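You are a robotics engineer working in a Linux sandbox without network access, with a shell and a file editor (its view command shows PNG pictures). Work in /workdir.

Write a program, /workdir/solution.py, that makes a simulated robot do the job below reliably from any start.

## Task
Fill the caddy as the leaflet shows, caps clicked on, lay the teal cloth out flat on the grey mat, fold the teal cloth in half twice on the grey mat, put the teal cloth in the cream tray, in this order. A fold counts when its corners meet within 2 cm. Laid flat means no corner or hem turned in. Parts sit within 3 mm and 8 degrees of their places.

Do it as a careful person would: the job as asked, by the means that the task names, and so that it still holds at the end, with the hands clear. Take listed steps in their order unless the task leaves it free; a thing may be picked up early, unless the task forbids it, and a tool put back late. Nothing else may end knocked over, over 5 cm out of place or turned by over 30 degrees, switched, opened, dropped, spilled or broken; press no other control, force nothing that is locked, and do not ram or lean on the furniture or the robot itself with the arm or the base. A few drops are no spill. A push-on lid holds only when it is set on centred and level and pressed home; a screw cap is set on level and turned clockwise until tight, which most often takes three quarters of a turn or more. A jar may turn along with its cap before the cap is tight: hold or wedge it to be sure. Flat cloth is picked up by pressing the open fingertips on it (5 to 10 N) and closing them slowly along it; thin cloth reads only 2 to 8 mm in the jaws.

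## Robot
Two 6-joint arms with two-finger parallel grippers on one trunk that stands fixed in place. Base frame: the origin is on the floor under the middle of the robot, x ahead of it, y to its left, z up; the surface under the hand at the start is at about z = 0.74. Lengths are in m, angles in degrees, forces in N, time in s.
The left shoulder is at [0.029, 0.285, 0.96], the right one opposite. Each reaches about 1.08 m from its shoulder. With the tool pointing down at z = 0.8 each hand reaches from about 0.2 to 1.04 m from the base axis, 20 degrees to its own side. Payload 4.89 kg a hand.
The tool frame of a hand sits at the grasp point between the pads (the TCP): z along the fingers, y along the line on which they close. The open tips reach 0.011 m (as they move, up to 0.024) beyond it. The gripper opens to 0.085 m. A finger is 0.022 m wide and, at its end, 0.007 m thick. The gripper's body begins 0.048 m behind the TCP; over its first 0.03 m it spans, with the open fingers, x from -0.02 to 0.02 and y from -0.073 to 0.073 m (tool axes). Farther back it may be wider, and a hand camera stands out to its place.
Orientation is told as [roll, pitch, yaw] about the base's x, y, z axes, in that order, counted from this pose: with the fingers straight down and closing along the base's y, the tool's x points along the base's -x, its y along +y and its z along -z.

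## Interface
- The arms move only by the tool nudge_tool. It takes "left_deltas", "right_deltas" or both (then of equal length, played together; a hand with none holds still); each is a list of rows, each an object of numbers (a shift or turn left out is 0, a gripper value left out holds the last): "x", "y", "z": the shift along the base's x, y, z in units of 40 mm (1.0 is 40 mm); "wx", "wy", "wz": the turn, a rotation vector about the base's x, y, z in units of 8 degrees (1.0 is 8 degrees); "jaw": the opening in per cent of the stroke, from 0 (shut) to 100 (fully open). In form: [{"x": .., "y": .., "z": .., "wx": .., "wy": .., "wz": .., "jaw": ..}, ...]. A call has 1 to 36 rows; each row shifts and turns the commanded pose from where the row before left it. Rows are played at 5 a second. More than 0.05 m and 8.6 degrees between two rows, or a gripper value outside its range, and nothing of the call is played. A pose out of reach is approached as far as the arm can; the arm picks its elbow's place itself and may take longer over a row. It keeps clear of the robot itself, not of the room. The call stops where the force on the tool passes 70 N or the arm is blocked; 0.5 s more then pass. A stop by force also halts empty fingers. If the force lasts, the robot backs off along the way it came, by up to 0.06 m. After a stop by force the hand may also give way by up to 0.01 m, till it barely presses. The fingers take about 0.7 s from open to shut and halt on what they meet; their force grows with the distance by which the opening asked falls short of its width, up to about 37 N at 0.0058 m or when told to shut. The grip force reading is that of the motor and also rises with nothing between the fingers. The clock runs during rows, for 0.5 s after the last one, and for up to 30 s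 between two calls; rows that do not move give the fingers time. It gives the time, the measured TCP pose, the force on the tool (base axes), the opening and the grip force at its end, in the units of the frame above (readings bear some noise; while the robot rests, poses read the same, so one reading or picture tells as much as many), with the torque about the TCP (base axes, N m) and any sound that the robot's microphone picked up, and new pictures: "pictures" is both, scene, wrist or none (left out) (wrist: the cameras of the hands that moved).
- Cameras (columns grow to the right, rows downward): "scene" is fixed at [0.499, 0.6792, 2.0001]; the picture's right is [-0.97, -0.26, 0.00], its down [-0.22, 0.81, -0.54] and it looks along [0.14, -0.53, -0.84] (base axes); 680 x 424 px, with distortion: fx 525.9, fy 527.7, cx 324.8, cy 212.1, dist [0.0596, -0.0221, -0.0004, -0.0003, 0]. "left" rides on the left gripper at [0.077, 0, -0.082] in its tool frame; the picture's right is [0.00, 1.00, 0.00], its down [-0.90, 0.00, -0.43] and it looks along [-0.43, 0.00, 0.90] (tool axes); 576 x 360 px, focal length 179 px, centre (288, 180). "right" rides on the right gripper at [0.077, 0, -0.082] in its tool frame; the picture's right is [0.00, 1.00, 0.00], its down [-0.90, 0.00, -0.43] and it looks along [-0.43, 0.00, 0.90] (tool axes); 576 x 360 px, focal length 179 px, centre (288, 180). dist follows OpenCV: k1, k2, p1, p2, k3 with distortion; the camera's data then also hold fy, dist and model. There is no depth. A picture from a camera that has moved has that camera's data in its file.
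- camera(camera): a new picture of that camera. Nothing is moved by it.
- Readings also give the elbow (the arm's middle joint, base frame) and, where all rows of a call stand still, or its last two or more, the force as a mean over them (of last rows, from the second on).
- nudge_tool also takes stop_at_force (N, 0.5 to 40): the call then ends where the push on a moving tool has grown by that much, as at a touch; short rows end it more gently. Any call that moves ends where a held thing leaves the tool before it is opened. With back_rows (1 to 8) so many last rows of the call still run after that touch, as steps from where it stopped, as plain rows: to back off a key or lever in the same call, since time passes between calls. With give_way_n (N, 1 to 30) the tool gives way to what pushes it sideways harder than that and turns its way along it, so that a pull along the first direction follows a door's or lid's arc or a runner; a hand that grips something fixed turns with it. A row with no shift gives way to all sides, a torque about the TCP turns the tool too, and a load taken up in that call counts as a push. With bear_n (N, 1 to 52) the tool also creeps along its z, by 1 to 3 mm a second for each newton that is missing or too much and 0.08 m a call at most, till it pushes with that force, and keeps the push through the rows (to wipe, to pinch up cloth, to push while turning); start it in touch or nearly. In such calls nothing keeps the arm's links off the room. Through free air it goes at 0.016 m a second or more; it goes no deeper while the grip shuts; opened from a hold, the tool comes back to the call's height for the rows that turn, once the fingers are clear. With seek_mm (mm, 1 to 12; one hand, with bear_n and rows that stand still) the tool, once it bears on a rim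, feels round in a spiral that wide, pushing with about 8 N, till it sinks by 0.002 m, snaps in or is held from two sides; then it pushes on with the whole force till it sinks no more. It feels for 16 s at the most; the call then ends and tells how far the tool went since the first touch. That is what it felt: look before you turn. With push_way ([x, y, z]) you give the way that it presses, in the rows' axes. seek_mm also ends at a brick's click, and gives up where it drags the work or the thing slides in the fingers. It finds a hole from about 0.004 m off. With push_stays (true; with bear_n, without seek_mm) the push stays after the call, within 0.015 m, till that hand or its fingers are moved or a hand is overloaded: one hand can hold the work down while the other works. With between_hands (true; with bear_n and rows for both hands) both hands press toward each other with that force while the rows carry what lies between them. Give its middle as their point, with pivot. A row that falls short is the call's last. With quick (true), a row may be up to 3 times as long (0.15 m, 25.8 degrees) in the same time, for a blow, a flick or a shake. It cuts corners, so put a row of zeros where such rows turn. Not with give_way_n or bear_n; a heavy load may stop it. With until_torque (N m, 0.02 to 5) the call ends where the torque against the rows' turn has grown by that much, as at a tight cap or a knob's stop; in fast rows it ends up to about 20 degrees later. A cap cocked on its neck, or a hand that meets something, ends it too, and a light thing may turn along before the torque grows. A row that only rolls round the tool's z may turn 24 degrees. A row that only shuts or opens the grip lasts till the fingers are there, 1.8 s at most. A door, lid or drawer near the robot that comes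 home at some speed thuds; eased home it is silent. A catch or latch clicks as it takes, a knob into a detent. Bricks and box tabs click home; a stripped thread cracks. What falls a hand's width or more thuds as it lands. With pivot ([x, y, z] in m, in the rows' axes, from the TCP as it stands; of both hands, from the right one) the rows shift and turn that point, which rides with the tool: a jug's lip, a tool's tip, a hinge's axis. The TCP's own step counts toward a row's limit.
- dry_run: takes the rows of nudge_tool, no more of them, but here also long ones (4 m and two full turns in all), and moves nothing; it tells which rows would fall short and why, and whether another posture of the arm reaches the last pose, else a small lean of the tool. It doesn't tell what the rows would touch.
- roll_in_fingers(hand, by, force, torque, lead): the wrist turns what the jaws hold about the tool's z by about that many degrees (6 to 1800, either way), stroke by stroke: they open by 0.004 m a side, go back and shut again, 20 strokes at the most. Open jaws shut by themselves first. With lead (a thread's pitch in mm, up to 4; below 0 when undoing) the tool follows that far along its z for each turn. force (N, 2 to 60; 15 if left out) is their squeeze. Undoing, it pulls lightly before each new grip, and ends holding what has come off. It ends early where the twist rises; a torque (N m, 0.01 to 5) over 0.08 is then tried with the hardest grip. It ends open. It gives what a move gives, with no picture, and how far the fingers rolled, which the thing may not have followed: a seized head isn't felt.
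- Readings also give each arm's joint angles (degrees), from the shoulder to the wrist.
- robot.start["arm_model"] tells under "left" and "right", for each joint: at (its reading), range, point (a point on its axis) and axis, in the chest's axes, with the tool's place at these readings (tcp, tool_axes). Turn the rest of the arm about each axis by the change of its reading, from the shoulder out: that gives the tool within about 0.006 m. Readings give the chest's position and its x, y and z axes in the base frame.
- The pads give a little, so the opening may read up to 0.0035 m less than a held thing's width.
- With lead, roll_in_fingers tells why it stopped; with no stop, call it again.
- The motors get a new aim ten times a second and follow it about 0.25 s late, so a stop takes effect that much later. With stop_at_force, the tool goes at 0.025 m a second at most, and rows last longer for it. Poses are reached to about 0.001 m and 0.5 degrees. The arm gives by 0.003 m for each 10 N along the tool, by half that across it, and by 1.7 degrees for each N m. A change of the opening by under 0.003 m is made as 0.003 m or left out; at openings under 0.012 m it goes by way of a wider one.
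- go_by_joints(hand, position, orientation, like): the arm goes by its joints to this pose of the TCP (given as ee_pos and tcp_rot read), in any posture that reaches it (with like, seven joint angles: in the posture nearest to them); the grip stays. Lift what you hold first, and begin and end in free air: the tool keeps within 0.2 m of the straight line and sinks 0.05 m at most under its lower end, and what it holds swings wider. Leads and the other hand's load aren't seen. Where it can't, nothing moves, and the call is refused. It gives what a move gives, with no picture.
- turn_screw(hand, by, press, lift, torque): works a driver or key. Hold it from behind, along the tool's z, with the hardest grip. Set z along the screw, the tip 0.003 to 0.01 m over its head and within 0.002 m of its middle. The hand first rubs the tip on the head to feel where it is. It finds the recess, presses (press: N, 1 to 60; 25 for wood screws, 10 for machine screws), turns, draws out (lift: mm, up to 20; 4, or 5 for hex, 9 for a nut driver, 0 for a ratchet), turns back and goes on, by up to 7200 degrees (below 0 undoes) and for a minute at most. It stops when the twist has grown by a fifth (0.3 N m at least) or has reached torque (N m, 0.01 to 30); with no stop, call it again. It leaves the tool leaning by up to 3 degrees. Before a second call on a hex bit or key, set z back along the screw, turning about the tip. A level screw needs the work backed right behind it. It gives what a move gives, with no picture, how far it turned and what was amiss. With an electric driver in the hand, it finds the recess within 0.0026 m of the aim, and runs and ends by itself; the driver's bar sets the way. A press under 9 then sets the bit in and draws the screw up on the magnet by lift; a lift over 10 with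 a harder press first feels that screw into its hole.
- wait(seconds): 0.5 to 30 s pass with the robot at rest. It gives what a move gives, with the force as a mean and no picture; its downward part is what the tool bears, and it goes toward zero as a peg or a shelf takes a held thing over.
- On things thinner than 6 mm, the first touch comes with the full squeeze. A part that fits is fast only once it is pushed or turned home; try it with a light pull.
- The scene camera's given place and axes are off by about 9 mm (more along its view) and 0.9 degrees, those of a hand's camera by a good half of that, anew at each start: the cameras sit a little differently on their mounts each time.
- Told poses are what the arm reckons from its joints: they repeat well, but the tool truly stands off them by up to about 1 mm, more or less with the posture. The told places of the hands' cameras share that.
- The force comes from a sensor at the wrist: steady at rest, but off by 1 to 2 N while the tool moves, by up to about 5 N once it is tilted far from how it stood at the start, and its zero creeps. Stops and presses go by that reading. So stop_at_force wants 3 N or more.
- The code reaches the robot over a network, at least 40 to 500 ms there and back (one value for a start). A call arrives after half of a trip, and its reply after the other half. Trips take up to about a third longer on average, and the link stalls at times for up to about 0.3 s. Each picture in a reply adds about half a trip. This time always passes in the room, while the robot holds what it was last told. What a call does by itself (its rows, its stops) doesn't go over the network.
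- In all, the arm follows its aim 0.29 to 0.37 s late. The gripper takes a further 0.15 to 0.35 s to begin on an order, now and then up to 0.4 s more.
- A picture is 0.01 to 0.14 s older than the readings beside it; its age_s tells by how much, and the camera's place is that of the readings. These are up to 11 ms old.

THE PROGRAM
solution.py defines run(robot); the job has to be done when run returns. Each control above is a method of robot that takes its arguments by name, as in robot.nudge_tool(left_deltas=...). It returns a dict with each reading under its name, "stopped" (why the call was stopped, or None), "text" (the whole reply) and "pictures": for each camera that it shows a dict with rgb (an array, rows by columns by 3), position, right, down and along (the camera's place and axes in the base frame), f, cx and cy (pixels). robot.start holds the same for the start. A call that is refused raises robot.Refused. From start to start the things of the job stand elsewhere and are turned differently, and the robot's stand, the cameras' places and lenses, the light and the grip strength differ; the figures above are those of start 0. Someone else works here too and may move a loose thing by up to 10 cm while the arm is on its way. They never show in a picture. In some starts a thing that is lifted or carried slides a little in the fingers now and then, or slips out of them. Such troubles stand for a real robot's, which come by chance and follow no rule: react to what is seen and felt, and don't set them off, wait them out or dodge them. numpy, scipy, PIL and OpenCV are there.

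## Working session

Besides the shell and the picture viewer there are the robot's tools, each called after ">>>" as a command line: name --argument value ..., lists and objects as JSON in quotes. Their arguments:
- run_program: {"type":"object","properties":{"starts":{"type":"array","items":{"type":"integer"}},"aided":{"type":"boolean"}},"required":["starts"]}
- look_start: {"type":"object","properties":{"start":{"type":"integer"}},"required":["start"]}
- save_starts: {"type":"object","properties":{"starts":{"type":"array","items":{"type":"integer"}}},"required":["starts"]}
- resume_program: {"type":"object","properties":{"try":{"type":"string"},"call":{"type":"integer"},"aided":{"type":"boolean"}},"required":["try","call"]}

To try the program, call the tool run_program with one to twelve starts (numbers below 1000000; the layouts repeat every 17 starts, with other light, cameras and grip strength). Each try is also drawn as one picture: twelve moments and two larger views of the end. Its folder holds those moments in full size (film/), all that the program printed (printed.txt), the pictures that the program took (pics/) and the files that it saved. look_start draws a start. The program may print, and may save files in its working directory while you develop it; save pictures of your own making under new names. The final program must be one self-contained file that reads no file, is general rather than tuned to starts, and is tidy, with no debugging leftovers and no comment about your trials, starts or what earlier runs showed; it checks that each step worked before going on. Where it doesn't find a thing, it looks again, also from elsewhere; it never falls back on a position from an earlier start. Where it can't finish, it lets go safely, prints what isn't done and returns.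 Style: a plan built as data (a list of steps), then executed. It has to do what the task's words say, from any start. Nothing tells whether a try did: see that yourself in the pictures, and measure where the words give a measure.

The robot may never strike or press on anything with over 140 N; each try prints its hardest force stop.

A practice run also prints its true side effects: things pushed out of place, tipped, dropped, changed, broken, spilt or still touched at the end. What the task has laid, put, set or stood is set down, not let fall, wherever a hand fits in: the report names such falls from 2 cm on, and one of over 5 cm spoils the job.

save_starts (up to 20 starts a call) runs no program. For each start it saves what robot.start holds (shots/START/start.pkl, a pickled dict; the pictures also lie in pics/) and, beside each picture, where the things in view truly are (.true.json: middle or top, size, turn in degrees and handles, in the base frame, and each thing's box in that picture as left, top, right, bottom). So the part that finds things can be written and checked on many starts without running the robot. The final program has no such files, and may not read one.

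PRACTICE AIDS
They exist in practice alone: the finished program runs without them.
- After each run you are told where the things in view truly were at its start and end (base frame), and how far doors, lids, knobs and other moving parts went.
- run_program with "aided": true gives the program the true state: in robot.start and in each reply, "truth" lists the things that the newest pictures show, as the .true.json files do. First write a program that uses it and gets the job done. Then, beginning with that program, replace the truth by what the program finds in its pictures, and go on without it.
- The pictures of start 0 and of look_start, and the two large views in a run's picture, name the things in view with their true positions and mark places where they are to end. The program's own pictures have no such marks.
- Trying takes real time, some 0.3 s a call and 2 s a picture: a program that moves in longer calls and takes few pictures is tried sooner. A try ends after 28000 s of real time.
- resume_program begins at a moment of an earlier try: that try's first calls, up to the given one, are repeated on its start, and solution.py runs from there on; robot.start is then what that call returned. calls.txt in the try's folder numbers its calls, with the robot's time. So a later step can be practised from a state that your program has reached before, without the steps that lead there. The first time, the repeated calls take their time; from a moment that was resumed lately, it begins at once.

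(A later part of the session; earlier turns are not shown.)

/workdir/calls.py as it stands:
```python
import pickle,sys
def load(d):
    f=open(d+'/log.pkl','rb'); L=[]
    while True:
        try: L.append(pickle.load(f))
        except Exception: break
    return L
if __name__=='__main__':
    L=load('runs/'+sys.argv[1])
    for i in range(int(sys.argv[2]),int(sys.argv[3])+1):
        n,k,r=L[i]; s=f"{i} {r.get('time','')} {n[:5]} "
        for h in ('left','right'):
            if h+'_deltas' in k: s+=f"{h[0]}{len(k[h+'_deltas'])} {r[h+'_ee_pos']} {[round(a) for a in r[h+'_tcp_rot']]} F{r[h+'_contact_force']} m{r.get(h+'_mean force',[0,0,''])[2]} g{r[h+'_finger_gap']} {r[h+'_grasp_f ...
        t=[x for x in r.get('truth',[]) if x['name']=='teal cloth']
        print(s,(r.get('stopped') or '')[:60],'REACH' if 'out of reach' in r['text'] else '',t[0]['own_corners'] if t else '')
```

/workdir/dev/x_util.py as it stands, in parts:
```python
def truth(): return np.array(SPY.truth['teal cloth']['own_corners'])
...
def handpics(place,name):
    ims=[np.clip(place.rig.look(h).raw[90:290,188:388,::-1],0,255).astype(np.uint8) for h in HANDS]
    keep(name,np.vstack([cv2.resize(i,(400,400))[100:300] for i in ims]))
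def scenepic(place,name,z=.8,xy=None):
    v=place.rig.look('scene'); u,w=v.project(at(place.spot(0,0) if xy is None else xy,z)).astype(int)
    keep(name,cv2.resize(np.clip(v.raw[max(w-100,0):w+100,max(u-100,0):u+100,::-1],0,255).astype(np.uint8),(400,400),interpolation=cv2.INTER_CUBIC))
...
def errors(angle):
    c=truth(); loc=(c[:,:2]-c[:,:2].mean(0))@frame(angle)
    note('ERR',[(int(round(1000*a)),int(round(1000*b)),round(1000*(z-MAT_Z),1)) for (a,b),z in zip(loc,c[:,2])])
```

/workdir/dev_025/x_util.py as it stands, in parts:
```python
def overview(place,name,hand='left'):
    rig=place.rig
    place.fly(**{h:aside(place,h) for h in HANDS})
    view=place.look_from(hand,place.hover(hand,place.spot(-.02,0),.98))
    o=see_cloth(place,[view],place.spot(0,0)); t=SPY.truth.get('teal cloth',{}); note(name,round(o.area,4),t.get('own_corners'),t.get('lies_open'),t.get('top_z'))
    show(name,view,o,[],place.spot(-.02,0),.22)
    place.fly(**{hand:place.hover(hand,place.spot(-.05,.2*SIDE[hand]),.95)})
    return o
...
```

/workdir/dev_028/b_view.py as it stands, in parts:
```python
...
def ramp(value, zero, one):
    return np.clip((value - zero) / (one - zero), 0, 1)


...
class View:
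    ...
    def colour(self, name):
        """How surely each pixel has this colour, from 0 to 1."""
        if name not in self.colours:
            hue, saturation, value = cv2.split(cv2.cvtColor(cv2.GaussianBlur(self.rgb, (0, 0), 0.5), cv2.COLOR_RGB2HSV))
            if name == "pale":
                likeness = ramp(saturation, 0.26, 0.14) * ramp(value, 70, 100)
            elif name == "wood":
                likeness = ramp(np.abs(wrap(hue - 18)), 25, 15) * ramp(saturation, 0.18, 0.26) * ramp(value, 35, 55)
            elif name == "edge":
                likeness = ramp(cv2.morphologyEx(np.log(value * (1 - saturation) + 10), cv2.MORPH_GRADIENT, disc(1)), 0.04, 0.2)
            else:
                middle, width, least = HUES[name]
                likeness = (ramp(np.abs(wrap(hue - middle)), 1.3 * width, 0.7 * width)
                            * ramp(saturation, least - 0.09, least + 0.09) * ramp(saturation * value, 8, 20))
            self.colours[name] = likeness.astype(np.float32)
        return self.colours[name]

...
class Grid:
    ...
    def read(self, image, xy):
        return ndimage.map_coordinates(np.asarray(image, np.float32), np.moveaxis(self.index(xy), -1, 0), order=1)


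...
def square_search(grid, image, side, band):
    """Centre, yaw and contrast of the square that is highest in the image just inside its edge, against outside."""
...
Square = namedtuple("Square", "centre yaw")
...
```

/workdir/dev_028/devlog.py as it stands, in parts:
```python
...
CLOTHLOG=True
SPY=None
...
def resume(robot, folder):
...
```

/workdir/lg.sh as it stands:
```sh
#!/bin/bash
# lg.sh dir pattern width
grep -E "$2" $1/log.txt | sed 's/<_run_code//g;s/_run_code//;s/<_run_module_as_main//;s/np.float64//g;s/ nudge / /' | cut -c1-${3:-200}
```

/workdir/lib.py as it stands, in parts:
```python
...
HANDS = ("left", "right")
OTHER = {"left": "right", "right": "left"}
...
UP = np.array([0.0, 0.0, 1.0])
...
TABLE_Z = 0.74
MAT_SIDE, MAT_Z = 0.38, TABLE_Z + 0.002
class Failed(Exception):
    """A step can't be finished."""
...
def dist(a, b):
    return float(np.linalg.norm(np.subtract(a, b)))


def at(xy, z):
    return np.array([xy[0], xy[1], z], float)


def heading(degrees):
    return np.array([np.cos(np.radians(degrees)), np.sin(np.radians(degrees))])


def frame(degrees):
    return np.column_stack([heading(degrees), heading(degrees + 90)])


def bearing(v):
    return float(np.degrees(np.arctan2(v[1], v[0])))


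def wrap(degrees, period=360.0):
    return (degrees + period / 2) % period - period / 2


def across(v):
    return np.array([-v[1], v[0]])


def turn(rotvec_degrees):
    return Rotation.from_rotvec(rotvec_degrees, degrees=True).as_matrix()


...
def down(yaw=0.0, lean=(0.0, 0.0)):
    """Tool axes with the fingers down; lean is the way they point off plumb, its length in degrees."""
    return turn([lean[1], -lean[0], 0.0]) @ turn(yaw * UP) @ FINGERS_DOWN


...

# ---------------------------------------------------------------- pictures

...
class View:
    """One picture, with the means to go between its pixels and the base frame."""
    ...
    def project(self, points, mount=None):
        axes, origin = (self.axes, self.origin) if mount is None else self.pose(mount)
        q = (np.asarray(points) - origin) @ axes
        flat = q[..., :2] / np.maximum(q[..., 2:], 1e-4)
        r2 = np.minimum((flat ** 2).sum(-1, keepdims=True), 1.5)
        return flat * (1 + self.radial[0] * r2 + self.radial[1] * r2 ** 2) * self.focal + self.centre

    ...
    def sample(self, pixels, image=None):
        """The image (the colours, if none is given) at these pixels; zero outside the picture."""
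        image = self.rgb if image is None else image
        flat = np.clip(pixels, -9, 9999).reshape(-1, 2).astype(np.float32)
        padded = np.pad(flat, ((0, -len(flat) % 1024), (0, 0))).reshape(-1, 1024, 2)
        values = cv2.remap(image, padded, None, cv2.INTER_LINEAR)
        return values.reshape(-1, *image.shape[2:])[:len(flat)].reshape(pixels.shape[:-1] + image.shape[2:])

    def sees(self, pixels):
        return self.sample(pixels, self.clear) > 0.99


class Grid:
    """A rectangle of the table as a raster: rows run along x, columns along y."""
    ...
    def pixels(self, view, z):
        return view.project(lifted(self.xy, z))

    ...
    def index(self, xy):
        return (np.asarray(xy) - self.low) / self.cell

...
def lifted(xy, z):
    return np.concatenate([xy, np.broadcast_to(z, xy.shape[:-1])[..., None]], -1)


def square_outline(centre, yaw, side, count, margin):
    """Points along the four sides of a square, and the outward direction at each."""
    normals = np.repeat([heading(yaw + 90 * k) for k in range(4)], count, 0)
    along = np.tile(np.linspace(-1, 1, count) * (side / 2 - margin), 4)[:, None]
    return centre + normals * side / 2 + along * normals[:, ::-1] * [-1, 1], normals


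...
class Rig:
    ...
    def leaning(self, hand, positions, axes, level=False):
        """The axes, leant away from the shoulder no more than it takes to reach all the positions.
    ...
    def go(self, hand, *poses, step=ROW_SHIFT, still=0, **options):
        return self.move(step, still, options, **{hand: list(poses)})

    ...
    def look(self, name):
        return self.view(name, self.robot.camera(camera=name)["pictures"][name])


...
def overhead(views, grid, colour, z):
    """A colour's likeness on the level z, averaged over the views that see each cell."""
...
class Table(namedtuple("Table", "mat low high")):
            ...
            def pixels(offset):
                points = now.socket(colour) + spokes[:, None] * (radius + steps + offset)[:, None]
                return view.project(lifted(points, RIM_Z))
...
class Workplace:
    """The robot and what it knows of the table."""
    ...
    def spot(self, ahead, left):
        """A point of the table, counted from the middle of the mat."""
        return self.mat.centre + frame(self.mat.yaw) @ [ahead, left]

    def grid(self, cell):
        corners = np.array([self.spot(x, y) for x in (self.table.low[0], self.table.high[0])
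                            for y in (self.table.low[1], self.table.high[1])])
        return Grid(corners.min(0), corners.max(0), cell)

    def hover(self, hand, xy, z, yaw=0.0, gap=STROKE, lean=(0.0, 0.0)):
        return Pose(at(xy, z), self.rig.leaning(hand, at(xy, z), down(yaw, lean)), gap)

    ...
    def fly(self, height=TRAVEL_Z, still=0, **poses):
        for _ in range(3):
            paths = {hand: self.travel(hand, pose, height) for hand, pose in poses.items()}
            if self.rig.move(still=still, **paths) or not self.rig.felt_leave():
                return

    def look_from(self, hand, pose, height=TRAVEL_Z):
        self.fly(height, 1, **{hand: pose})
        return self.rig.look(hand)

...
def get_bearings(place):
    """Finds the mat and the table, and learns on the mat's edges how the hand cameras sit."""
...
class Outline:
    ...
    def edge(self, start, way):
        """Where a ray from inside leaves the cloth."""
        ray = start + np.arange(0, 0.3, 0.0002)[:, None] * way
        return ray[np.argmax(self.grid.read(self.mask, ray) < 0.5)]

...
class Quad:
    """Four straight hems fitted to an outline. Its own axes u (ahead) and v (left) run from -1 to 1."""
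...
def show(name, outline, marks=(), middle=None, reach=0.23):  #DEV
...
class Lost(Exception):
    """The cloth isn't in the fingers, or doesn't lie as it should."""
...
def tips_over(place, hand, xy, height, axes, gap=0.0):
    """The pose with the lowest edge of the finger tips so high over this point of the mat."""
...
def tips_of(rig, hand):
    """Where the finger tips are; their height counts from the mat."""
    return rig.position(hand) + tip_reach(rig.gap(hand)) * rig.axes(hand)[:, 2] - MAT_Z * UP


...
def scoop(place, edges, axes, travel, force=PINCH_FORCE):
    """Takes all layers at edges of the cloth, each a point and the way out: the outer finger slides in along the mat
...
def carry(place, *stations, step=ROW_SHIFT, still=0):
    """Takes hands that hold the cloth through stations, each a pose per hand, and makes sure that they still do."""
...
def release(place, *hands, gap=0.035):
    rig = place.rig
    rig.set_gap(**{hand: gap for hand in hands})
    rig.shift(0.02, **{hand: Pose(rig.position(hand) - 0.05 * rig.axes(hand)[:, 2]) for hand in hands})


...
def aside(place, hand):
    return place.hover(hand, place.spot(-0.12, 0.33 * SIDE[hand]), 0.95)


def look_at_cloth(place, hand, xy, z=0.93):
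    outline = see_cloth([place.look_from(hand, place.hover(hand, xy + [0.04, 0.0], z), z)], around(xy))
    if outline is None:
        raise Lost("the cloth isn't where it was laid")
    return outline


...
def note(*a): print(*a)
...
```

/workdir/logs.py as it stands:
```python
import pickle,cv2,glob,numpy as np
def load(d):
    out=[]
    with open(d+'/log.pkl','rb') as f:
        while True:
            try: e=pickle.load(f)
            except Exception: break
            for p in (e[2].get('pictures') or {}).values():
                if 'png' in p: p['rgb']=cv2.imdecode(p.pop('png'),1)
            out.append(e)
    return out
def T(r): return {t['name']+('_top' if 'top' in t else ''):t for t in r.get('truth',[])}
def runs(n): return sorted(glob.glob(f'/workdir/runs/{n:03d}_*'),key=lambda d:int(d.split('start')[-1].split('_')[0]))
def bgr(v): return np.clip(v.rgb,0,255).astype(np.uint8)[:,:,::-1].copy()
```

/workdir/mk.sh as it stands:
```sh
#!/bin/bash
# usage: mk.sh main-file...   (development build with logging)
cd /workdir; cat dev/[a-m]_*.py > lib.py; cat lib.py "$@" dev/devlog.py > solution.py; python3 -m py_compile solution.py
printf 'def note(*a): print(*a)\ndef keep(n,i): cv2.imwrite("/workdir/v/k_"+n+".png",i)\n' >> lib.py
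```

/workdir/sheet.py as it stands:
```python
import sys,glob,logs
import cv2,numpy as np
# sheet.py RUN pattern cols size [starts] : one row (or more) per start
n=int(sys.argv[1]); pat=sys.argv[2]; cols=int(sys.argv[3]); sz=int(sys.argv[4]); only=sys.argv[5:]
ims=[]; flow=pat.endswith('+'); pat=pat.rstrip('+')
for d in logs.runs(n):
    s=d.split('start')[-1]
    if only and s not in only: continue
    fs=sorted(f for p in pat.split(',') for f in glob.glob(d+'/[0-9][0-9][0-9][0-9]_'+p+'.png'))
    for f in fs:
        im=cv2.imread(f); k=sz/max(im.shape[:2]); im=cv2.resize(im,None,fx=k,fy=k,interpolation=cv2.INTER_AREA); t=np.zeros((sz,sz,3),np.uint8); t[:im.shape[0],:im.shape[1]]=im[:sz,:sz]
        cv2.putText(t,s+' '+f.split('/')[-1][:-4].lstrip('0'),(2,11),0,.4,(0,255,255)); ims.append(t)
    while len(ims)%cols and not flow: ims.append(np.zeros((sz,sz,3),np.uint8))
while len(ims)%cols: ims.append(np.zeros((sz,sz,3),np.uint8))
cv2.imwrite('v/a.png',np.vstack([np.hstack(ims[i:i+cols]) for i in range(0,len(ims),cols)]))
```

>>> resume_program --try "026_start0" --call 136 --aided true

```text
start 0: the program ran to its end; ended at 319 s after 33 calls; force stops 0; side effects: none; picture: runs/031_start0/film.png
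truly, at the start (base frame, m): screen spray bottle middle [0.654, -0.381, 0.782], turned 124.0 degrees; alcohol bottle middle [0.73, -0.501, 0.777], turned -164.0 degrees; lens polish bottle middle [0.801, -0.609, 0.773], turned 133.0 degrees; swab tube middle [0.616, -0.477, 0.767], turned 176.0 degrees; air blower middle [0.594, -0.42, 0.781], turned 178.0 degrees; lens brush middle [0.623, -0.571, 0.775], turned 166.0 degrees; cleaning putty pot middle [0.713, -0.299, 0.761], turned -2.0 degrees; blue bottle cap middle [0.676, -0.571, 0.75], turned -111.0 degrees; red bottle cap middle [0.653, -0.274, 0.75], turned -124.0 degrees; green bottle cap middle [0.721, -0.375, 0.75], turned 146.0 degrees; teal cloth middle [0.644, 0.278, 0.756], its own corners [[0.587, 0.367, 0.769], [0.637, 0.315, 0.741], [0.737, 0.243, 0.741], [0.649, 0.371, 0.741]], 27% lying open; grey mat top [0.783, -0.035, 0.742], turned -90.0 degrees; cream tray top [0.931, 0.306, 0.744], turned -95.0 degrees; cleaning caddy middle [0.866, -0.375, 0.75], turned -90.0 degrees; cream tray middle [0.931, 0.306, 0.751], turned -95.0 degrees
truly, at the end (base frame, m): screen spray bottle middle [0.654, -0.381, 0.782], turned 124.0 degrees; alcohol bottle middle [0.73, -0.501, 0.777], turned -164.0 degrees; lens polish bottle middle [0.801, -0.609, 0.773], turned 133.0 degrees; swab tube middle [0.616, -0.477, 0.767], turned 176.0 degrees; air blower middle [0.594, -0.42, 0.781], turned 178.0 degrees; lens brush middle [0.623, -0.571, 0.775], turned 166.0 degrees; cleaning putty pot middle [0.713, -0.299, 0.761], turned -2.0 degrees; blue bottle cap middle [0.676, -0.571, 0.75], turned -111.0 degrees; red bottle cap middle [0.653, -0.274, 0.75], turned -124.0 degrees; green bottle cap middle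 [0.721, -0.375, 0.75], turned 146.0 degrees; teal cloth middle [0.744, -0.045, 0.748], its own corners [[0.811, 0.016, 0.743], [0.817, 0.013, 0.751], [0.815, 0.028, 0.754], [0.817, 0.027, 0.743]], 26% lying open; grey mat top [0.783, -0.035, 0.742], turned -90.0 degrees; cream tray top [0.931, 0.306, 0.744], turned -95.0 degrees; cleaning caddy middle [0.866, -0.375, 0.75], turned -90.0 degrees; cream tray middle [0.931, 0.306, 0.751], turned -95.0 degrees; leaflet middle [1.093, -0.217, 0.873], turned -102.0 degrees
real 166
```

```bash
cd /workdir; ./lg.sh runs/031_start0 "^# [1-9]" 200; python3 sheet.py 31 'bare,pin,hang,fold2+' 4 380
```

```text
# 12 TRUE bare 0.0442 0.51 [273, 13, 292, 10, 286, 280] [12  6  9  5] 0.758
# 12 ERR [(-2, 138, (12.0)), (-2, -135, (6.0)), (2, -148, (9.0)), (2, 145, (5.0))]
# 12 retreat 0.006000000000000013
# 18 gaps {'left': (0.002, 37.4), 'right': (0.0032, 4.7)}
# 25 ERR [(-23, -4, (32.0)), (23, -12, (36.0)), (13, 5, (38.0)), (-12, 11, (33.0))]
# 26 ERR [(-17, -3, (1.0)), (11, -11, (14.0)), (7, 5, (22.0)), (0, 9, (1.0))]
# 28 ERR [(-4, -5, (1.0)), (2, -8, (9.0)), (0, 7, (11.0)), (2, 6, (1.0))]
# 33 quad [0.1517 0.1497 0.1424 0.1503] 0.0071 1.1 -2 [-0.0369 -0.0081]
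# 33 TRUE fold2 0.0223 0.26 [10, 15, 11, 12, 16, 16] [ 1  9 12  1] 0.768
# 33 ERR [(-4, -5, (1.0)), (2, -8, (9.0)), (0, 7, (12.0)), (2, 6, (1.0))]
```

View /workdir/v/a.png

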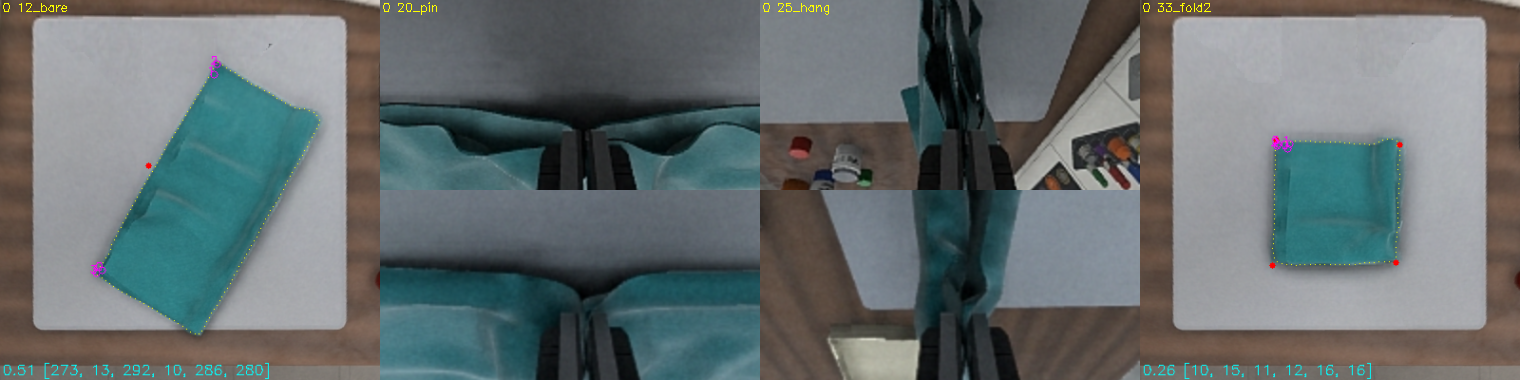

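```bash
cd /workdir; cat > t_tray.py <<'E'
import logs,lib,numpy as np,cv2,sys
from lib import *
def replay(d):
    L=logs.load(d)
    class Fake:
        start=L[0][2]; n=0
        def __getattr__(s,name):
            def call(**k):
                s.n+=1; return L[s.n][2]
            return call
    lib.note=lambda *a:None
    place=Workplace(Fake()); get_bearings(place); return place,L
if __name__=='__main__':
  ims=[]
  for d in logs.runs(26):
    place,L=replay(d); T=logs.T(L[0][2]); t=T.get('cream tray') 
    best=None
    for n,k,r in L:
        if n=='camera' and k['camera']=='left':
            p=r['pictures']['left']; v=View(p,place.rig.cameras['left'],0.085)
            px=v.project(lifted(square_outline(np.array(t['centre'][:2]),t['yaw'],.21,5,0)[0],.762))
            sc=v.sees(px).mean()-.3*np.linalg.norm(v.origin[:2]-t['centre'][:2])
            if best is None or sc>best[0]: best=(sc,v)
    v=best[1]; g=Grid(np.array(t['centre'][:2])-.18,np.array(t['centre'][:2])+.18,.0015)
    im=v.sample(g.pixels(v,.762)); ims.append(np.clip(im,0,255).astype(np.uint8)[:240,:240][::-1,::-1,::-1])
    hsv=cv2.cvtColor(im[100:140,100:140].astype(np.float32),cv2.COLOR_RGB2HSV).reshape(-1,3)
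    print(d[-8:],np.round(np.median(hsv,0),2),t['centre'],t['yaw'],np.round(v.origin,2))
  cv2.imwrite('v/a.png',np.vstack([np.hstack(ims[:6]),np.hstack(ims[6:])]))
E
python3 t_tray.py
```

```text
6_start0 [42.85  0.13 77.3 ] [0.931, 0.306, 0.751] -95.0 [0.65 0.14 1.08]Traceback (most recent call last):
  File "/workdir/t_tray.py", line 21, in <module>
    px=v.project(lifted(square_outline(np.array(t['centre'][:2]),t['yaw'],.21,5,0)[0],.762))
                                                ~^^^^^^^^^^
TypeError: 'NoneType' object is not subscriptable
```

View /workdir/v/a.png

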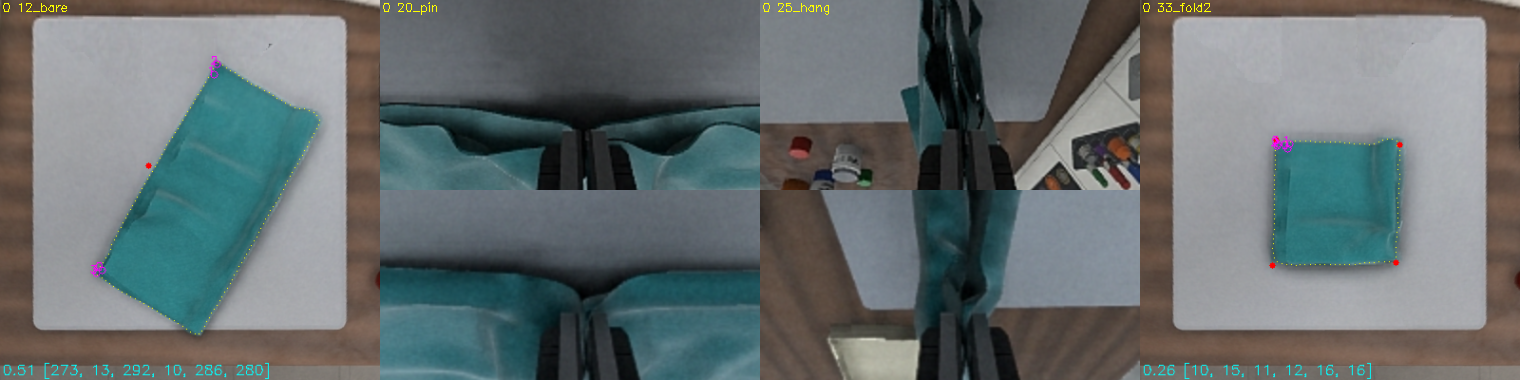

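```bash
cd /workdir; sed -i "s/T=logs.T(L\[0\]\[2\]); t=T.get('cream tray') /t=next(logs.T(e[2])['cream tray'] for e in L if 'cream tray' in logs.T(e[2]))/" t_tray.py; python3 t_tray.py
```

```text
6_start0 [42.85  0.13 77.3 ] [0.931, 0.306, 0.751] -95.0 [0.65 0.14 1.08]
6_start1 [42.78  0.07 49.37] [1.049, 0.277, 0.751] -102.0 [0.75 0.1  1.08]
6_start2 [3.988e+01 7.000e-02 7.599e+01] [0.995, 0.4, 0.751] -98.0 [0.72 0.25 1.08]
6_start3 [42.13  0.06 46.22] [1.031, 0.293, 0.751] -89.0 [0.74 0.12 1.08]
6_start4 [4.2220e+01 1.7000e-01 2.4598e+02] [0.863, 0.361, 0.751] -89.0 [0.6  0.13 1.07]
6_start5 [37.3   0.07 48.85] [1.012, 0.296, 0.751] -83.0 [0.72 0.13 1.08]
6_start6 [4.3680e+01 1.6000e-01 2.2425e+02] [0.978, 0.345, 0.751] -100.0 [0.72 0.18 1.08]
6_start8 [4.1280e+01 1.8000e-01 2.3007e+02] [0.995, 0.37, 0.751] -91.0 [0.67 0.32 1.06]
6_start9 [4.2010e+01 1.7000e-01 2.2297e+02] [0.999, 0.407, 0.751] -116.0 [0.68 0.25 1.07]
_start11 [4.172e+01 3.000e-02 4.817e+01] [0.943, 0.332, 0.751] -80.0 [0.65 0.12 1.09]
_start15 [43.08  0.12 96.1 ] [0.846, 0.428, 0.751] -86.0 [0.56 0.23 1.09]
_start16 [4.6960e+01 1.3000e-01 2.0135e+02] [0.646, 0.337, 0.751] -107.0 [0.31 0.34 1.  ]
```

View /workdir/v/a.png

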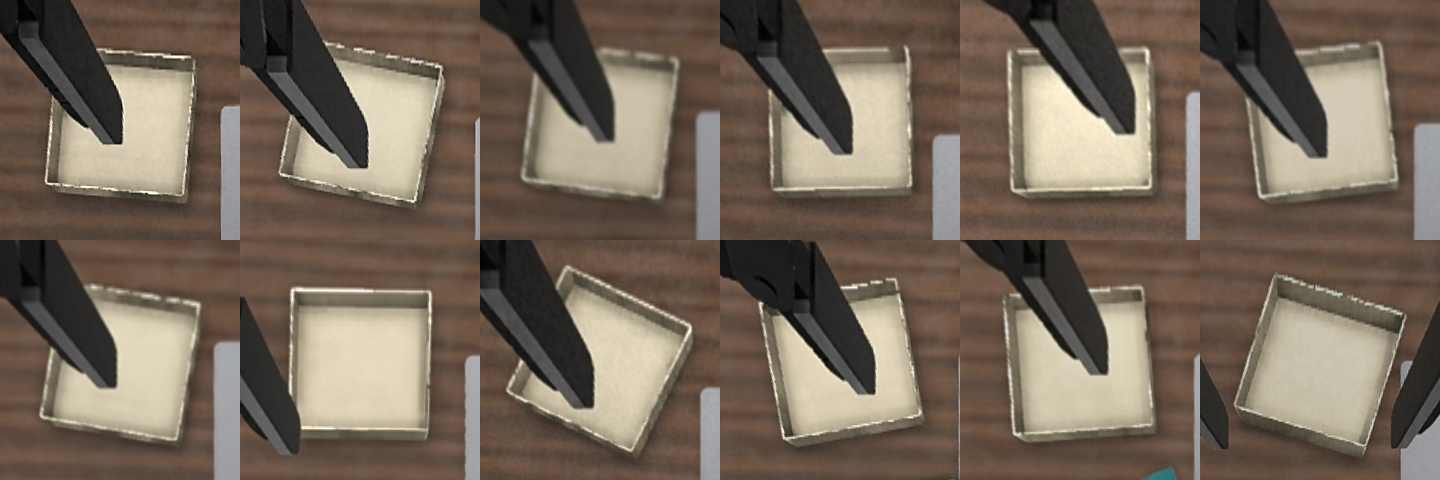

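```bash
cd /workdir; python3 - <<'E'
p='dev/b_view.py'; s=open(p).read()
s=s.replace('''            elif name == "edge":''','''            elif name == "cream":
                likeness = ramp(np.abs(wrap(hue - 46)), 22, 14) * ramp(saturation, 0.04, 0.09) * ramp(value, 55, 85)
            elif name == "edge":''')
open(p,'w').write(s)
E
cat > dev/k_tray.py <<'E'
# ---------------------------------------------------------------- putting the cloth in the tray

TRAY_SIDE, TRAY_INSIDE, TRAY_RIM_Z = 0.21, 0.2, TABLE_Z + 0.022
BEARER = "left"


def see_tray(views, grid):
    centre, yaw, contrast = square_search(grid, overhead(views, grid, "cream", (TABLE_Z + TRAY_RIM_Z) / 2), TRAY_SIDE, 0.015)
    see_tray.contrast = contrast  #DEV
    return Square(centre, yaw) if contrast > 0.45 else None


def find_tray(place):
    views = []
    for ahead, left, z in ((0.06, 0.3, 0.98), (0.02, 0.45, 1.0), (-0.1, 0.36, 1.05), (0.0, 0.1, 1.05)):
        views.append(place.look_from(BEARER, place.hover(BEARER, place.spot(ahead, left), z, gap=0.0)))
        tray = see_tray(views, place.grid(0.003))
        if tray and len(views) > 1:
            return tray
    raise Failed("the cream tray is not to be seen")


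def tray_way(tray):
    """Places for the finger tips, with their heights, that drag the folded cloth over the tray's rim and into it."""
    return [(tray.centre + frame(tray.yaw) @ [-0.005, left], height)
            for left, height in ((0.16, 0.17), (0.16, 0.14), (0.04, 0.06), (-0.02, 0.025), (-0.05, 0.014))]


def put_in_tray(place):
    rig = place.rig
    tray = find_tray(place)
    note('tray', tray, see_tray.contrast, SPY.truth.get('cream tray'))  #DEV
    outline = overview(place)
    quad = Quad(outline, place.mat.yaw)
    out = -heading(quad.yaw)
    place.fly(**{OTHER[BEARER]: aside(place, OTHER[BEARER])})
    axes = rig.leaning(BEARER, [at(xy - [0.012, 0], MAT_Z + height + 0.024) for xy, height in tray_way(tray)], down(tray.yaw), True)
    taking = turn(at(across(out), 0) * LEAN) @ turn((quad.yaw - 90 - tray.yaw) * UP) @ axes
    note('lean', np.degrees(np.arccos(-axes[2, 2])), taking[:, 2])  #DEV
    if not scoop(place, {BEARER: (outline.edge(quad.centre, out), out)}, {BEARER: taking}, TRAVEL):
        raise Lost("the folded cloth can't be taken")
    handpics(place, 'pin')  #DEV
    here = tips_of(rig, BEARER)
    carry(place, {BEARER: tips_over(place, BEARER, here + 0.05 * at(-out, 0), 0.1, taking)},
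          {BEARER: tips_over(place, BEARER, here + 0.09 * at(-out, 0), 0.19, taking)}, step=0.02, still=1)
    errors(quad.yaw); scenepic(place, 'hang'); handpics(place, 'hang')  #DEV
    for xy, height in tray_way(tray):
        carry(place, {BEARER: tips_over(place, BEARER, xy, height, axes)}, step=0.025 if height > 0.15 else 0.012)
        rig.look(BEARER); errors(tray.yaw + 90)  #DEV
    release(place, BEARER, gap=0.04)
    outline = look_at_cloth(place, BEARER, tray.centre - [0.08, 0], 0.95)
    show('tray', outline); errors(tray.yaw + 90); scenepic(place, 'end', xy=tray.centre)  #DEV


E
cat > dev/x_f5.py <<'E'
LEAN,TRAVEL=6,.04
def run(robot):
    global CLOTHLOG; CLOTHLOG=False
    place=resume(robot,'026_start0'); rig=place.rig
    put_in_tray(place)
E
./mk.sh dev/x_util.py dev/x_f5.py; tail -3 runs/031_start0/calls.txt | cut -c1-100; python3 - <<'E'
import sys; sys.path.insert(0,'/workdir')
from t_tray import *
print(turn(at(across(np.array([-1.,0])),0)*6)@np.array([0,0,-1.]))
for d in logs.runs(26):
    place,L=replay(d); t=next(logs.T(e[2])['cream tray'] for e in L if 'cream tray' in logs.T(e[2]))
    vs=[View(r['pictures']['left'],place.rig.cameras['left'],0.085) for n,k,r in L[:16] if n=='camera' and k['camera']=='left']
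    q=see_tray(vs[-2:],place.grid(.003)); print(d[-7:],round(see_tray.contrast,2),q and (np.round((q.centre-t['centre'][:2])*1000),wrap(q.yaw-t['yaw'],90)))
E
```

```text
167 318.5 s nudge_tool
168 318.5 s camera
169 318.6 s camera
[ 0.10452846  0.         -0.9945219 ]
_start0 0.51 (array([-8., -0.]), np.float64(-1.0))
_start1 0.52 (array([-11.,  -1.]), np.float64(0.0))
_start2 0.55 (array([ 15., -10.]), np.float64(2.0))
_start3 0.53 (array([-4., -2.]), np.float64(-1.0))
_start4 0.54 (array([-7., -5.]), np.float64(2.0))
_start5 0.53 (array([-7., -4.]), np.float64(-1.0))
_start6 0.52 (array([-7., -2.]), np.float64(1.0))
_start8 0.56 (array([20., -3.]), np.float64(1.0))
_start9 0.43 None
start11 0.43 None
start15 0.39 None
start16 0.54 (array([-5.,  6.]), np.float64(-1.0))
```

>>> resume_program --try "031_start0" --call 169 --aided true

```text
start 0: the program ran to its end; ended at 364 s after 36 calls; force stops 0; side effects: none; picture: runs/032_start0/film.png
truly, at the start (base frame, m): screen spray bottle middle [0.654, -0.381, 0.782], turned 124.0 degrees; alcohol bottle middle [0.73, -0.501, 0.777], turned -164.0 degrees; lens polish bottle middle [0.801, -0.609, 0.773], turned 133.0 degrees; swab tube middle [0.616, -0.477, 0.767], turned 176.0 degrees; air blower middle [0.594, -0.42, 0.781], turned 178.0 degrees; lens brush middle [0.623, -0.571, 0.775], turned 166.0 degrees; cleaning putty pot middle [0.713, -0.299, 0.761], turned -2.0 degrees; blue bottle cap middle [0.676, -0.571, 0.75], turned -111.0 degrees; red bottle cap middle [0.653, -0.274, 0.75], turned -124.0 degrees; green bottle cap middle [0.721, -0.375, 0.75], turned 146.0 degrees; teal cloth middle [0.644, 0.278, 0.756], its own corners [[0.587, 0.367, 0.769], [0.637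, 0.315, 0.741], [0.737, 0.243, 0.741], [0.649, 0.371, 0.741]], 27% lying open; grey mat top [0.783, -0.035, 0.742], turned -90.0 degrees; cream tray top [0.931, 0.306, 0.744], turned -95.0 degrees; cleaning caddy middle [0.866, -0.375, 0.75], turned -90.0 degrees; cream tray middle [0.931, 0.306, 0.751], turned -95.0 degrees
truly, at the end (base frame, m): screen spray bottle middle [0.654, -0.381, 0.782], turned 124.0 degrees; alcohol bottle middle [0.73, -0.501, 0.777], turned -164.0 degrees; lens polish bottle middle [0.801, -0.609, 0.773], turned 133.0 degrees; swab tube middle [0.616, -0.477, 0.767], turned 176.0 degrees; air blower middle [0.594, -0.42, 0.781], turned 178.0 degrees; lens brush middle [0.623, -0.571, 0.775], turned 166.0 degrees; cleaning putty pot middle [0.713, -0.299, 0.761], turned -2.0 degrees; blue bottle cap middle [0.676, -0.571, 0.75], turned -111.0 degrees; red bottle cap middle [0.653, -0.274, 0.75], turned -124.0 degrees; green bottle cap middle [0.721, -0.375, 0.75], turned 146.0 degrees; teal cloth middle [0.935, 0.314, 0.749], its own corners [[0.86, 0.379, 0.745], [0.882, 0.381, 0.754], [0.87, 0.384, 0.757], [0.857, 0.386, 0.746]], 27% lying open; grey mat top [0.783, -0.035, 0.742], turned -90.0 degrees; cream tray top [0.931, 0.306, 0.744], turned -95.0 degrees; cream tray middle [0.931, 0.306, 0.751], turned -95.0 degrees; cleaning caddy middle [0.866, -0.375, 0.75], turned -90.0 degrees
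real 96
```

```bash
cd /workdir; ./lg.sh runs/032_start0 "^# [1-9]" 240; python3 sheet.py 32 'pin,hang,tray,end+' 4 380
```

```text
# 5 tray Square(centre=array([0.9376, 0.3086]), yaw=(0.0)) 0.5681219 {'name': 'cream tray', 'centre': [0.931, 0.306, 0.751], 'size': [0.21, 0.21, 0.022], 'yaw': -95.0, 'tilt': 0, 'foot_top_z': [0.74, 0.762]}
# 9 lean 0.0 [ 0.1045 -0.0028 -0.9945]
# 12 press {'left': (0.00047060782248231625)}
# 14 gaps {'left': (0.0096, 34.7)}
# 18 ERR [(-21, 2, (57.0)), (32, -15, (73.0)), (7, 1, (67.0)), (-19, 11, (57.0))]
# 23 ERR [(-21, 3, (39.0)), (29, -15, (49.0)), (9, 1, (45.0)), (-17, 13, (36.0))]
# 25 ERR [(-20, 5, (8.0)), (29, -17, (20.0)), (8, 1, (14.0)), (-16, 13, (5.0))]
# 27 ERR [(-10, 8, (-1.0)), (3, -15, (5.0)), (6, -4, (9.0)), (1, 10, (-1.0))]
# 29 ERR [(-3, 7, (3.0)), (-2, -14, (15.0)), (0, -3, (18.0)), (4, 10, (4.0))]
# 31 ERR [(-4, 7, (3.0)), (-2, -15, (12.0)), (1, -3, (14.0)), (3, 10, (4.0))]
# 35 TRUE tray 0.0234 0.27 [23, 12, 17, 7, 16, 26] [ 3 12 15  4] 0.766
# 35 ERR [(-4, 7, (3.0)), (-2, -15, (12.0)), (1, -3, (15.0)), (3, 10, (4.0))]
```

View /workdir/v/a.png

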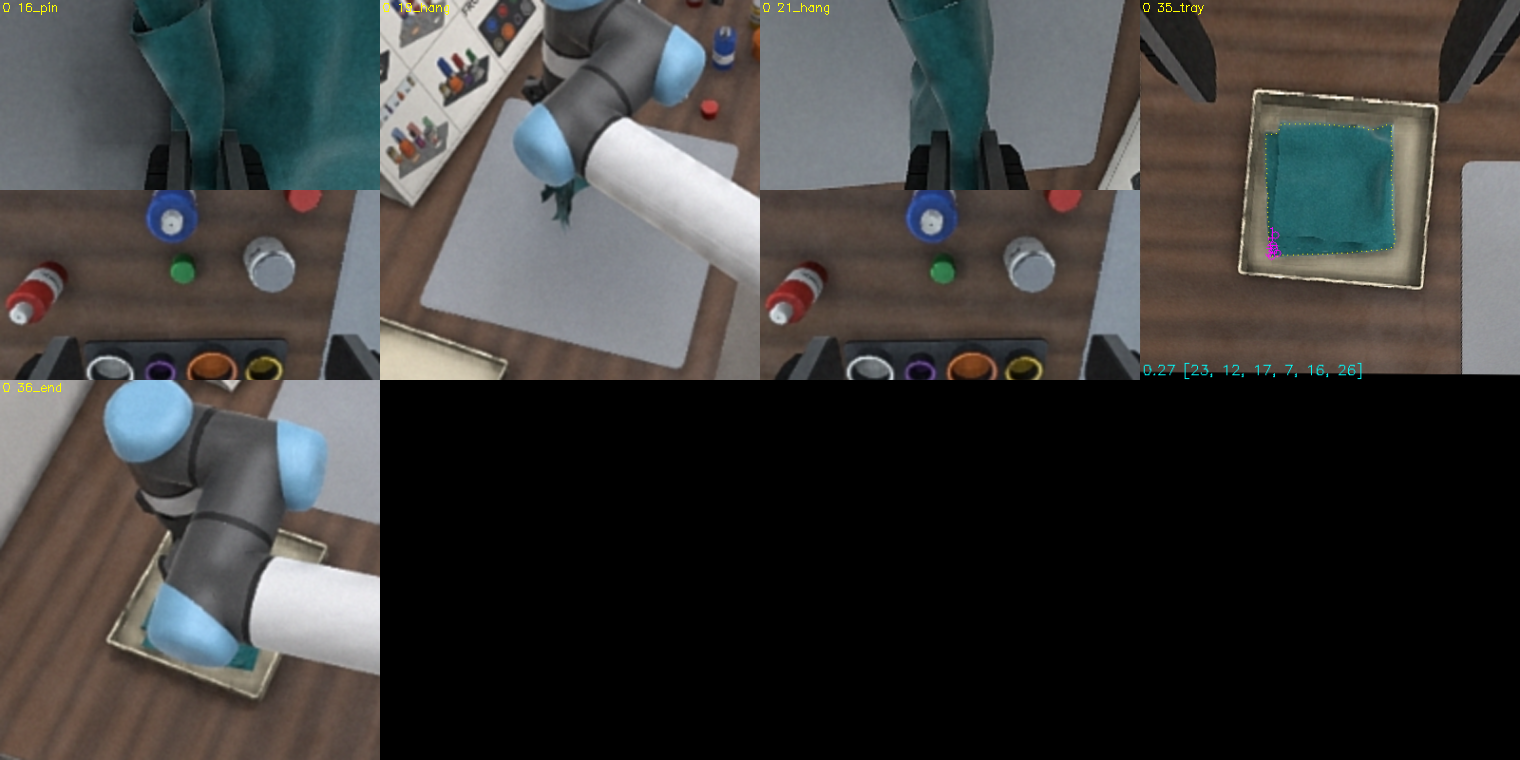

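```bash
cd /workdir; cat > cor.py <<'E'
import calls,sys,numpy as np
from lib import *
L=calls.load('runs/'+sys.argv[1]); ang=float(sys.argv[4]) if len(sys.argv)>4 else 0; last=None
for k in range(int(sys.argv[2]),int(sys.argv[3])+1):
    n,a,r=L[k]; t=[x for x in r.get('truth',[]) if x['name']=='teal cloth']
    if not t or n=='camera': continue
    c=np.array(t[0]['own_corners'])
    if last is None: last=c[:,:2].mean(0)
    loc=np.c_[(c[:,:2]-last)@frame(ang),c[:,2]-MAT_Z]
    print(k,np.round(loc*1000).astype(int).tolist(),t[0]['top_z'],' '.join(f"{h[0]}{np.round(np.r_[(np.array(r[h+'_ee_pos'][:2])-last)@frame(ang),r[h+'_ee_pos'][2]-MAT_Z]*1000).astype(int).tolist()} g{r[h+'_finger_gap']}" for h in HANDS if h+'_deltas' in a))
E
python3 cor.py 032_start0 10 22; python3 - <<'E'
import calls,cv2,numpy as np
L=calls.load('/workdir/runs/032_start0'); ims=[]
for i in (7,8,15,20):
    p=list(L[i][2]['pictures'].values())[0]; im=cv2.imdecode(p['png'],1)[...,::-1]
    ims.append(cv2.resize(im[20:290,153:423],None,fx=1.45,fy=1.45,interpolation=cv2.INTER_CUBIC))
cv2.imwrite('/workdir/v/a.png',np.hstack(ims))
E
```

```text
10 [[-4, -5, 1], [2, -8, 9], [0, 7, 12], [2, 6, 1]] 0.768 l[-129, -63, 59] g0.0444
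11 [[-4, -5, 1], [2, -8, 9], [0, 7, 11], [2, 6, 1]] 0.768 l[-129, -61, 31] g0.0444
12 [[-4, -5, 1], [2, -8, 9], [0, 7, 12], [2, 6, 1]] 0.767 l[-129, -61, 25] g0.0447
13 [[-4, -5, 1], [5, -11, 8], [6, 2, 12], [7, 3, 1]] 0.772 l[-108, -63, 27] g0.0099
14 [[-4, -5, 1], [7, -12, 8], [8, 1, 12], [8, 2, 1]] 0.784 l[-108, -63, 40] g0.0096
17 [[-4, -5, 1], [5, -12, 5], [7, 0, 9], [7, 1, 1]] 0.863 l[-57, -65, 124] g0.0096
18 [[-28, -6, 57], [24, -25, 73], [0, -8, 67], [-26, 3, 57]] 0.952 l[-19, -65, 214] g0.0093
22 [[57, 431, 39], [77, 481, 51], [60, 460, 46], [47, 435, 36]] 0.932 l[118, 447, 194] g0.0093
```

View /workdir/v/a.png

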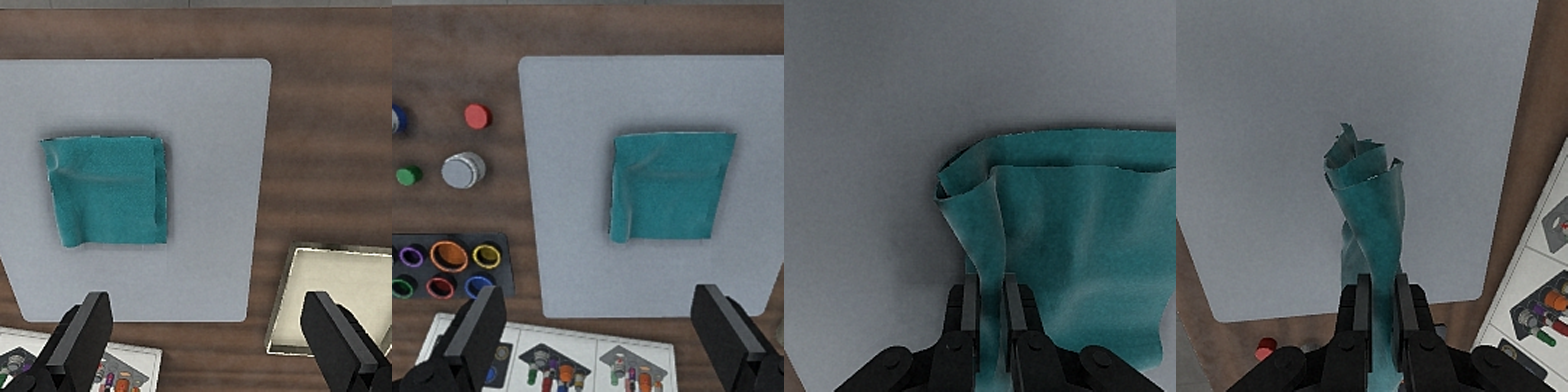

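```bash
cd /workdir; python3 - <<'E'
p='dev/k_tray.py'; s=open(p).read()
s=s[:s.index('def tray_way')]+'''def towing(start, facing_out, stops):
    """Points along a smooth way through the stops, and how a cloth that is drawn along it by its edge faces at each."""
    line = np.vstack([start] + [np.linspace(a, b, int(dist(a, b) / 0.002) + 2)[1:] for a, b in zip([start] + stops, stops)])
    line = ndimage.gaussian_filter1d(line, 10, axis=0, mode="nearest")
    tail, angles = start - TOW_LENGTH * heading(facing_out), [facing_out]
    for xy in line:
        angles.append(angles[-1] + wrap(bearing(xy - tail) - angles[-1]))
        tail = xy - TOW_LENGTH * heading(angles[-1])
    return list(zip(line, angles[1:]))[::-5][::-1]


TOW_LENGTH = 0.09


def put_in_tray(place):
    rig = place.rig
    tray = find_tray(place)
    note('tray', tray, see_tray.contrast, SPY.truth.get('cream tray'))  #DEV
    outline = overview(place)
    quad = Quad(outline, place.mat.yaw)
    out = -heading(quad.yaw)
    place.fly(**{OTHER[BEARER]: aside(place, OTHER[BEARER])})

    def inside(left):
        return tray.centre + frame(tray.yaw) @ [-0.005, left]

    axes = rig.leaning(BEARER, [at(inside(left) - [0.012, 0], MAT_Z + 0.08) for left in (-0.2, 0.05)], down(tray.yaw), True)

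    def held(angle):
        return turn(at(heading(angle + 90), 0) * LEAN) @ turn((angle - 90 - tray.yaw) * UP) @ axes

    if not scoop(place, {BEARER: (outline.edge(quad.centre, out), out)}, {BEARER: held(quad.yaw + 180)}, TRAVEL):
        raise Lost("the folded cloth can't be taken")
    handpics(place, 'pin'); errors(quad.yaw)  #DEV
    here = tips_of(rig, BEARER)[:2]
    way = towing(here, quad.yaw + 180, [place.spot(-0.12, 0.06), place.spot(-0.06, 0.13), place.spot(0.04, 0.13), inside(-0.2), inside(0.055)])
    for k in range(0, len(way), 10):
        path = []
        for xy, angle in way[k:k + 10]:
            left = (xy - tray.centre) @ heading(tray.yaw + 90)
            path.append(tips_over(place, BEARER, xy, np.interp(left, [-0.2, -0.14, -0.06, 0.05], [0.035, 0.06, 0.05, 0.014]), held(angle)))
        rig.go(BEARER, *path, still=1)
        rig.look(BEARER); errors(angle + 180); scenepic(place, 'tow', xy=xy)  #DEV
    release(place, BEARER, gap=0.04)
    outline = look_at_cloth(place, BEARER, tray.centre - [0.08, 0], 0.95)
    show('tray', outline); errors(tray.yaw - 90); scenepic(place, 'end', xy=tray.centre)  #DEV


'''
open(p,'w').write(s)
E
sed -i 's/LEAN,TRAVEL=.*/LEAN,TRAVEL=2,.036/' dev/x_f5.py; ./mk.sh dev/x_util.py dev/x_f5.py
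```

```text
(no output)
```

>>> resume_program --try "031_start0" --call 169 --aided true

```text
start 0: the program ran to its end; ended at 368 s after 42 calls; force stops 0; side effects: none; picture: runs/033_start0/film.png
truly, at the start (base frame, m): screen spray bottle middle [0.654, -0.381, 0.782], turned 124.0 degrees; alcohol bottle middle [0.73, -0.501, 0.777], turned -164.0 degrees; lens polish bottle middle [0.801, -0.609, 0.773], turned 133.0 degrees; swab tube middle [0.616, -0.477, 0.767], turned 176.0 degrees; air blower middle [0.594, -0.42, 0.781], turned 178.0 degrees; lens brush middle [0.623, -0.571, 0.775], turned 166.0 degrees; cleaning putty pot middle [0.713, -0.299, 0.761], turned -2.0 degrees; blue bottle cap middle [0.676, -0.571, 0.75], turned -111.0 degrees; red bottle cap middle [0.653, -0.274, 0.75], turned -124.0 degrees; green bottle cap middle [0.721, -0.375, 0.75], turned 146.0 degrees; teal cloth middle [0.644, 0.278, 0.756], its own corners [[0.587, 0.367, 0.769], [0.637, 0.315, 0.741], [0.737, 0.243, 0.741], [0.649, 0.371, 0.741]], 27% lying open; grey mat top [0.783, -0.035, 0.742], turned -90.0 degrees; cream tray top [0.931, 0.306, 0.744], turned -95.0 degrees; cleaning caddy middle [0.866, -0.375, 0.75], turned -90.0 degrees; cream tray middle [0.931, 0.306, 0.751], turned -95.0 degrees
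truly, at the end (base frame, m): screen spray bottle middle [0.654, -0.381, 0.782], turned 124.0 degrees; alcohol bottle middle [0.73, -0.501, 0.777], turned -164.0 degrees; lens polish bottle middle [0.801, -0.609, 0.773], turned 133.0 degrees; swab tube middle [0.616, -0.477, 0.767], turned 176.0 degrees; air blower middle [0.594, -0.42, 0.781], turned 178.0 degrees; lens brush middle [0.623, -0.571, 0.775], turned 166.0 degrees; cleaning putty pot middle [0.713, -0.299, 0.761], turned -2.0 degrees; blue bottle cap middle [0.676, -0.571, 0.75], turned -111.0 degrees; red bottle cap middle [0.653, -0.274, 0.75], turned -124.0 degrees; green bottle cap middle [0.721, -0.375, 0.75], turned 146.0 degrees; teal cloth middle [0.927, 0.308, 0.749], its own corners [[0.993, 0.238, 0.745], [0.984, 0.241, 0.754], [0.997, 0.239, 0.756], [1.001, 0.235, 0.746]], 25% lying open; grey mat top [0.783, -0.035, 0.742], turned -90.0 degrees; cream tray top [0.931, 0.306, 0.744], turned -95.0 degrees; cream tray middle [0.931, 0.306, 0.751], turned -95.0 degrees; cleaning caddy middle [0.866, -0.375, 0.75], turned -90.0 degrees
real 172
```

```bash
cd /workdir; ./lg.sh runs/033_start0 "^# [1-9]" 140; python3 sheet.py 33 'pin,tow,tray+' 5 300
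```

```text
# 5 tray Square(centre=array([0.9376, 0.3086]), yaw=(0.0)) 0.55566204 {'name': 'cream tray', 'centre': [0.931, 0.306, 0.751], 'size': [0.21,
# 12 press {'left': (0.001198455521375319)}
# 14 gaps {'left': (0.0035, 14.0)}
# 16 ERR [(-5, -4, (1.0)), (2, -8, (8.0)), (1, 7, (11.0)), (2, 6, (1.0))]
# 18 ERR [(-2, -4, (1.0)), (1, -8, (9.0)), (-1, 6, (12.0)), (2, 6, (1.0))]
# 21 ERR [(-3, -4, (1.0)), (2, -7, (9.0)), (-1, 5, (13.0)), (1, 6, (1.0))]
# 24 ERR [(-2, -3, (1.0)), (0, -8, (9.0)), (-1, 5, (12.0)), (2, 6, (1.0))]
# 27 ERR [(-1, -3, (1.0)), (-1, -8, (9.0)), (-1, 4, (12.0)), (2, 6, (1.0))]
# 30 ERR [(-1, -3, (1.0)), (-1, -8, (9.0)), (-1, 5, (12.0)), (3, 6, (1.0))]
# 33 ERR [(2, 0, (3.0)), (-2, -10, (17.0)), (-3, 2, (20.0)), (3, 7, (12.0))]
# 36 ERR [(0, 0, (3.0)), (-2, -10, (11.0)), (-1, 3, (14.0)), (3, 7, (4.0))]
# 41 TRUE tray 0.0224 0.25 [13, 13, 11, 8, 11, 19] [ 3 12 14  4] 0.768
# 41 ERR [(0, -1, (3.0)), (-3, -10, (12.0)), (-1, 3, (14.0)), (3, 7, (4.0))]
```

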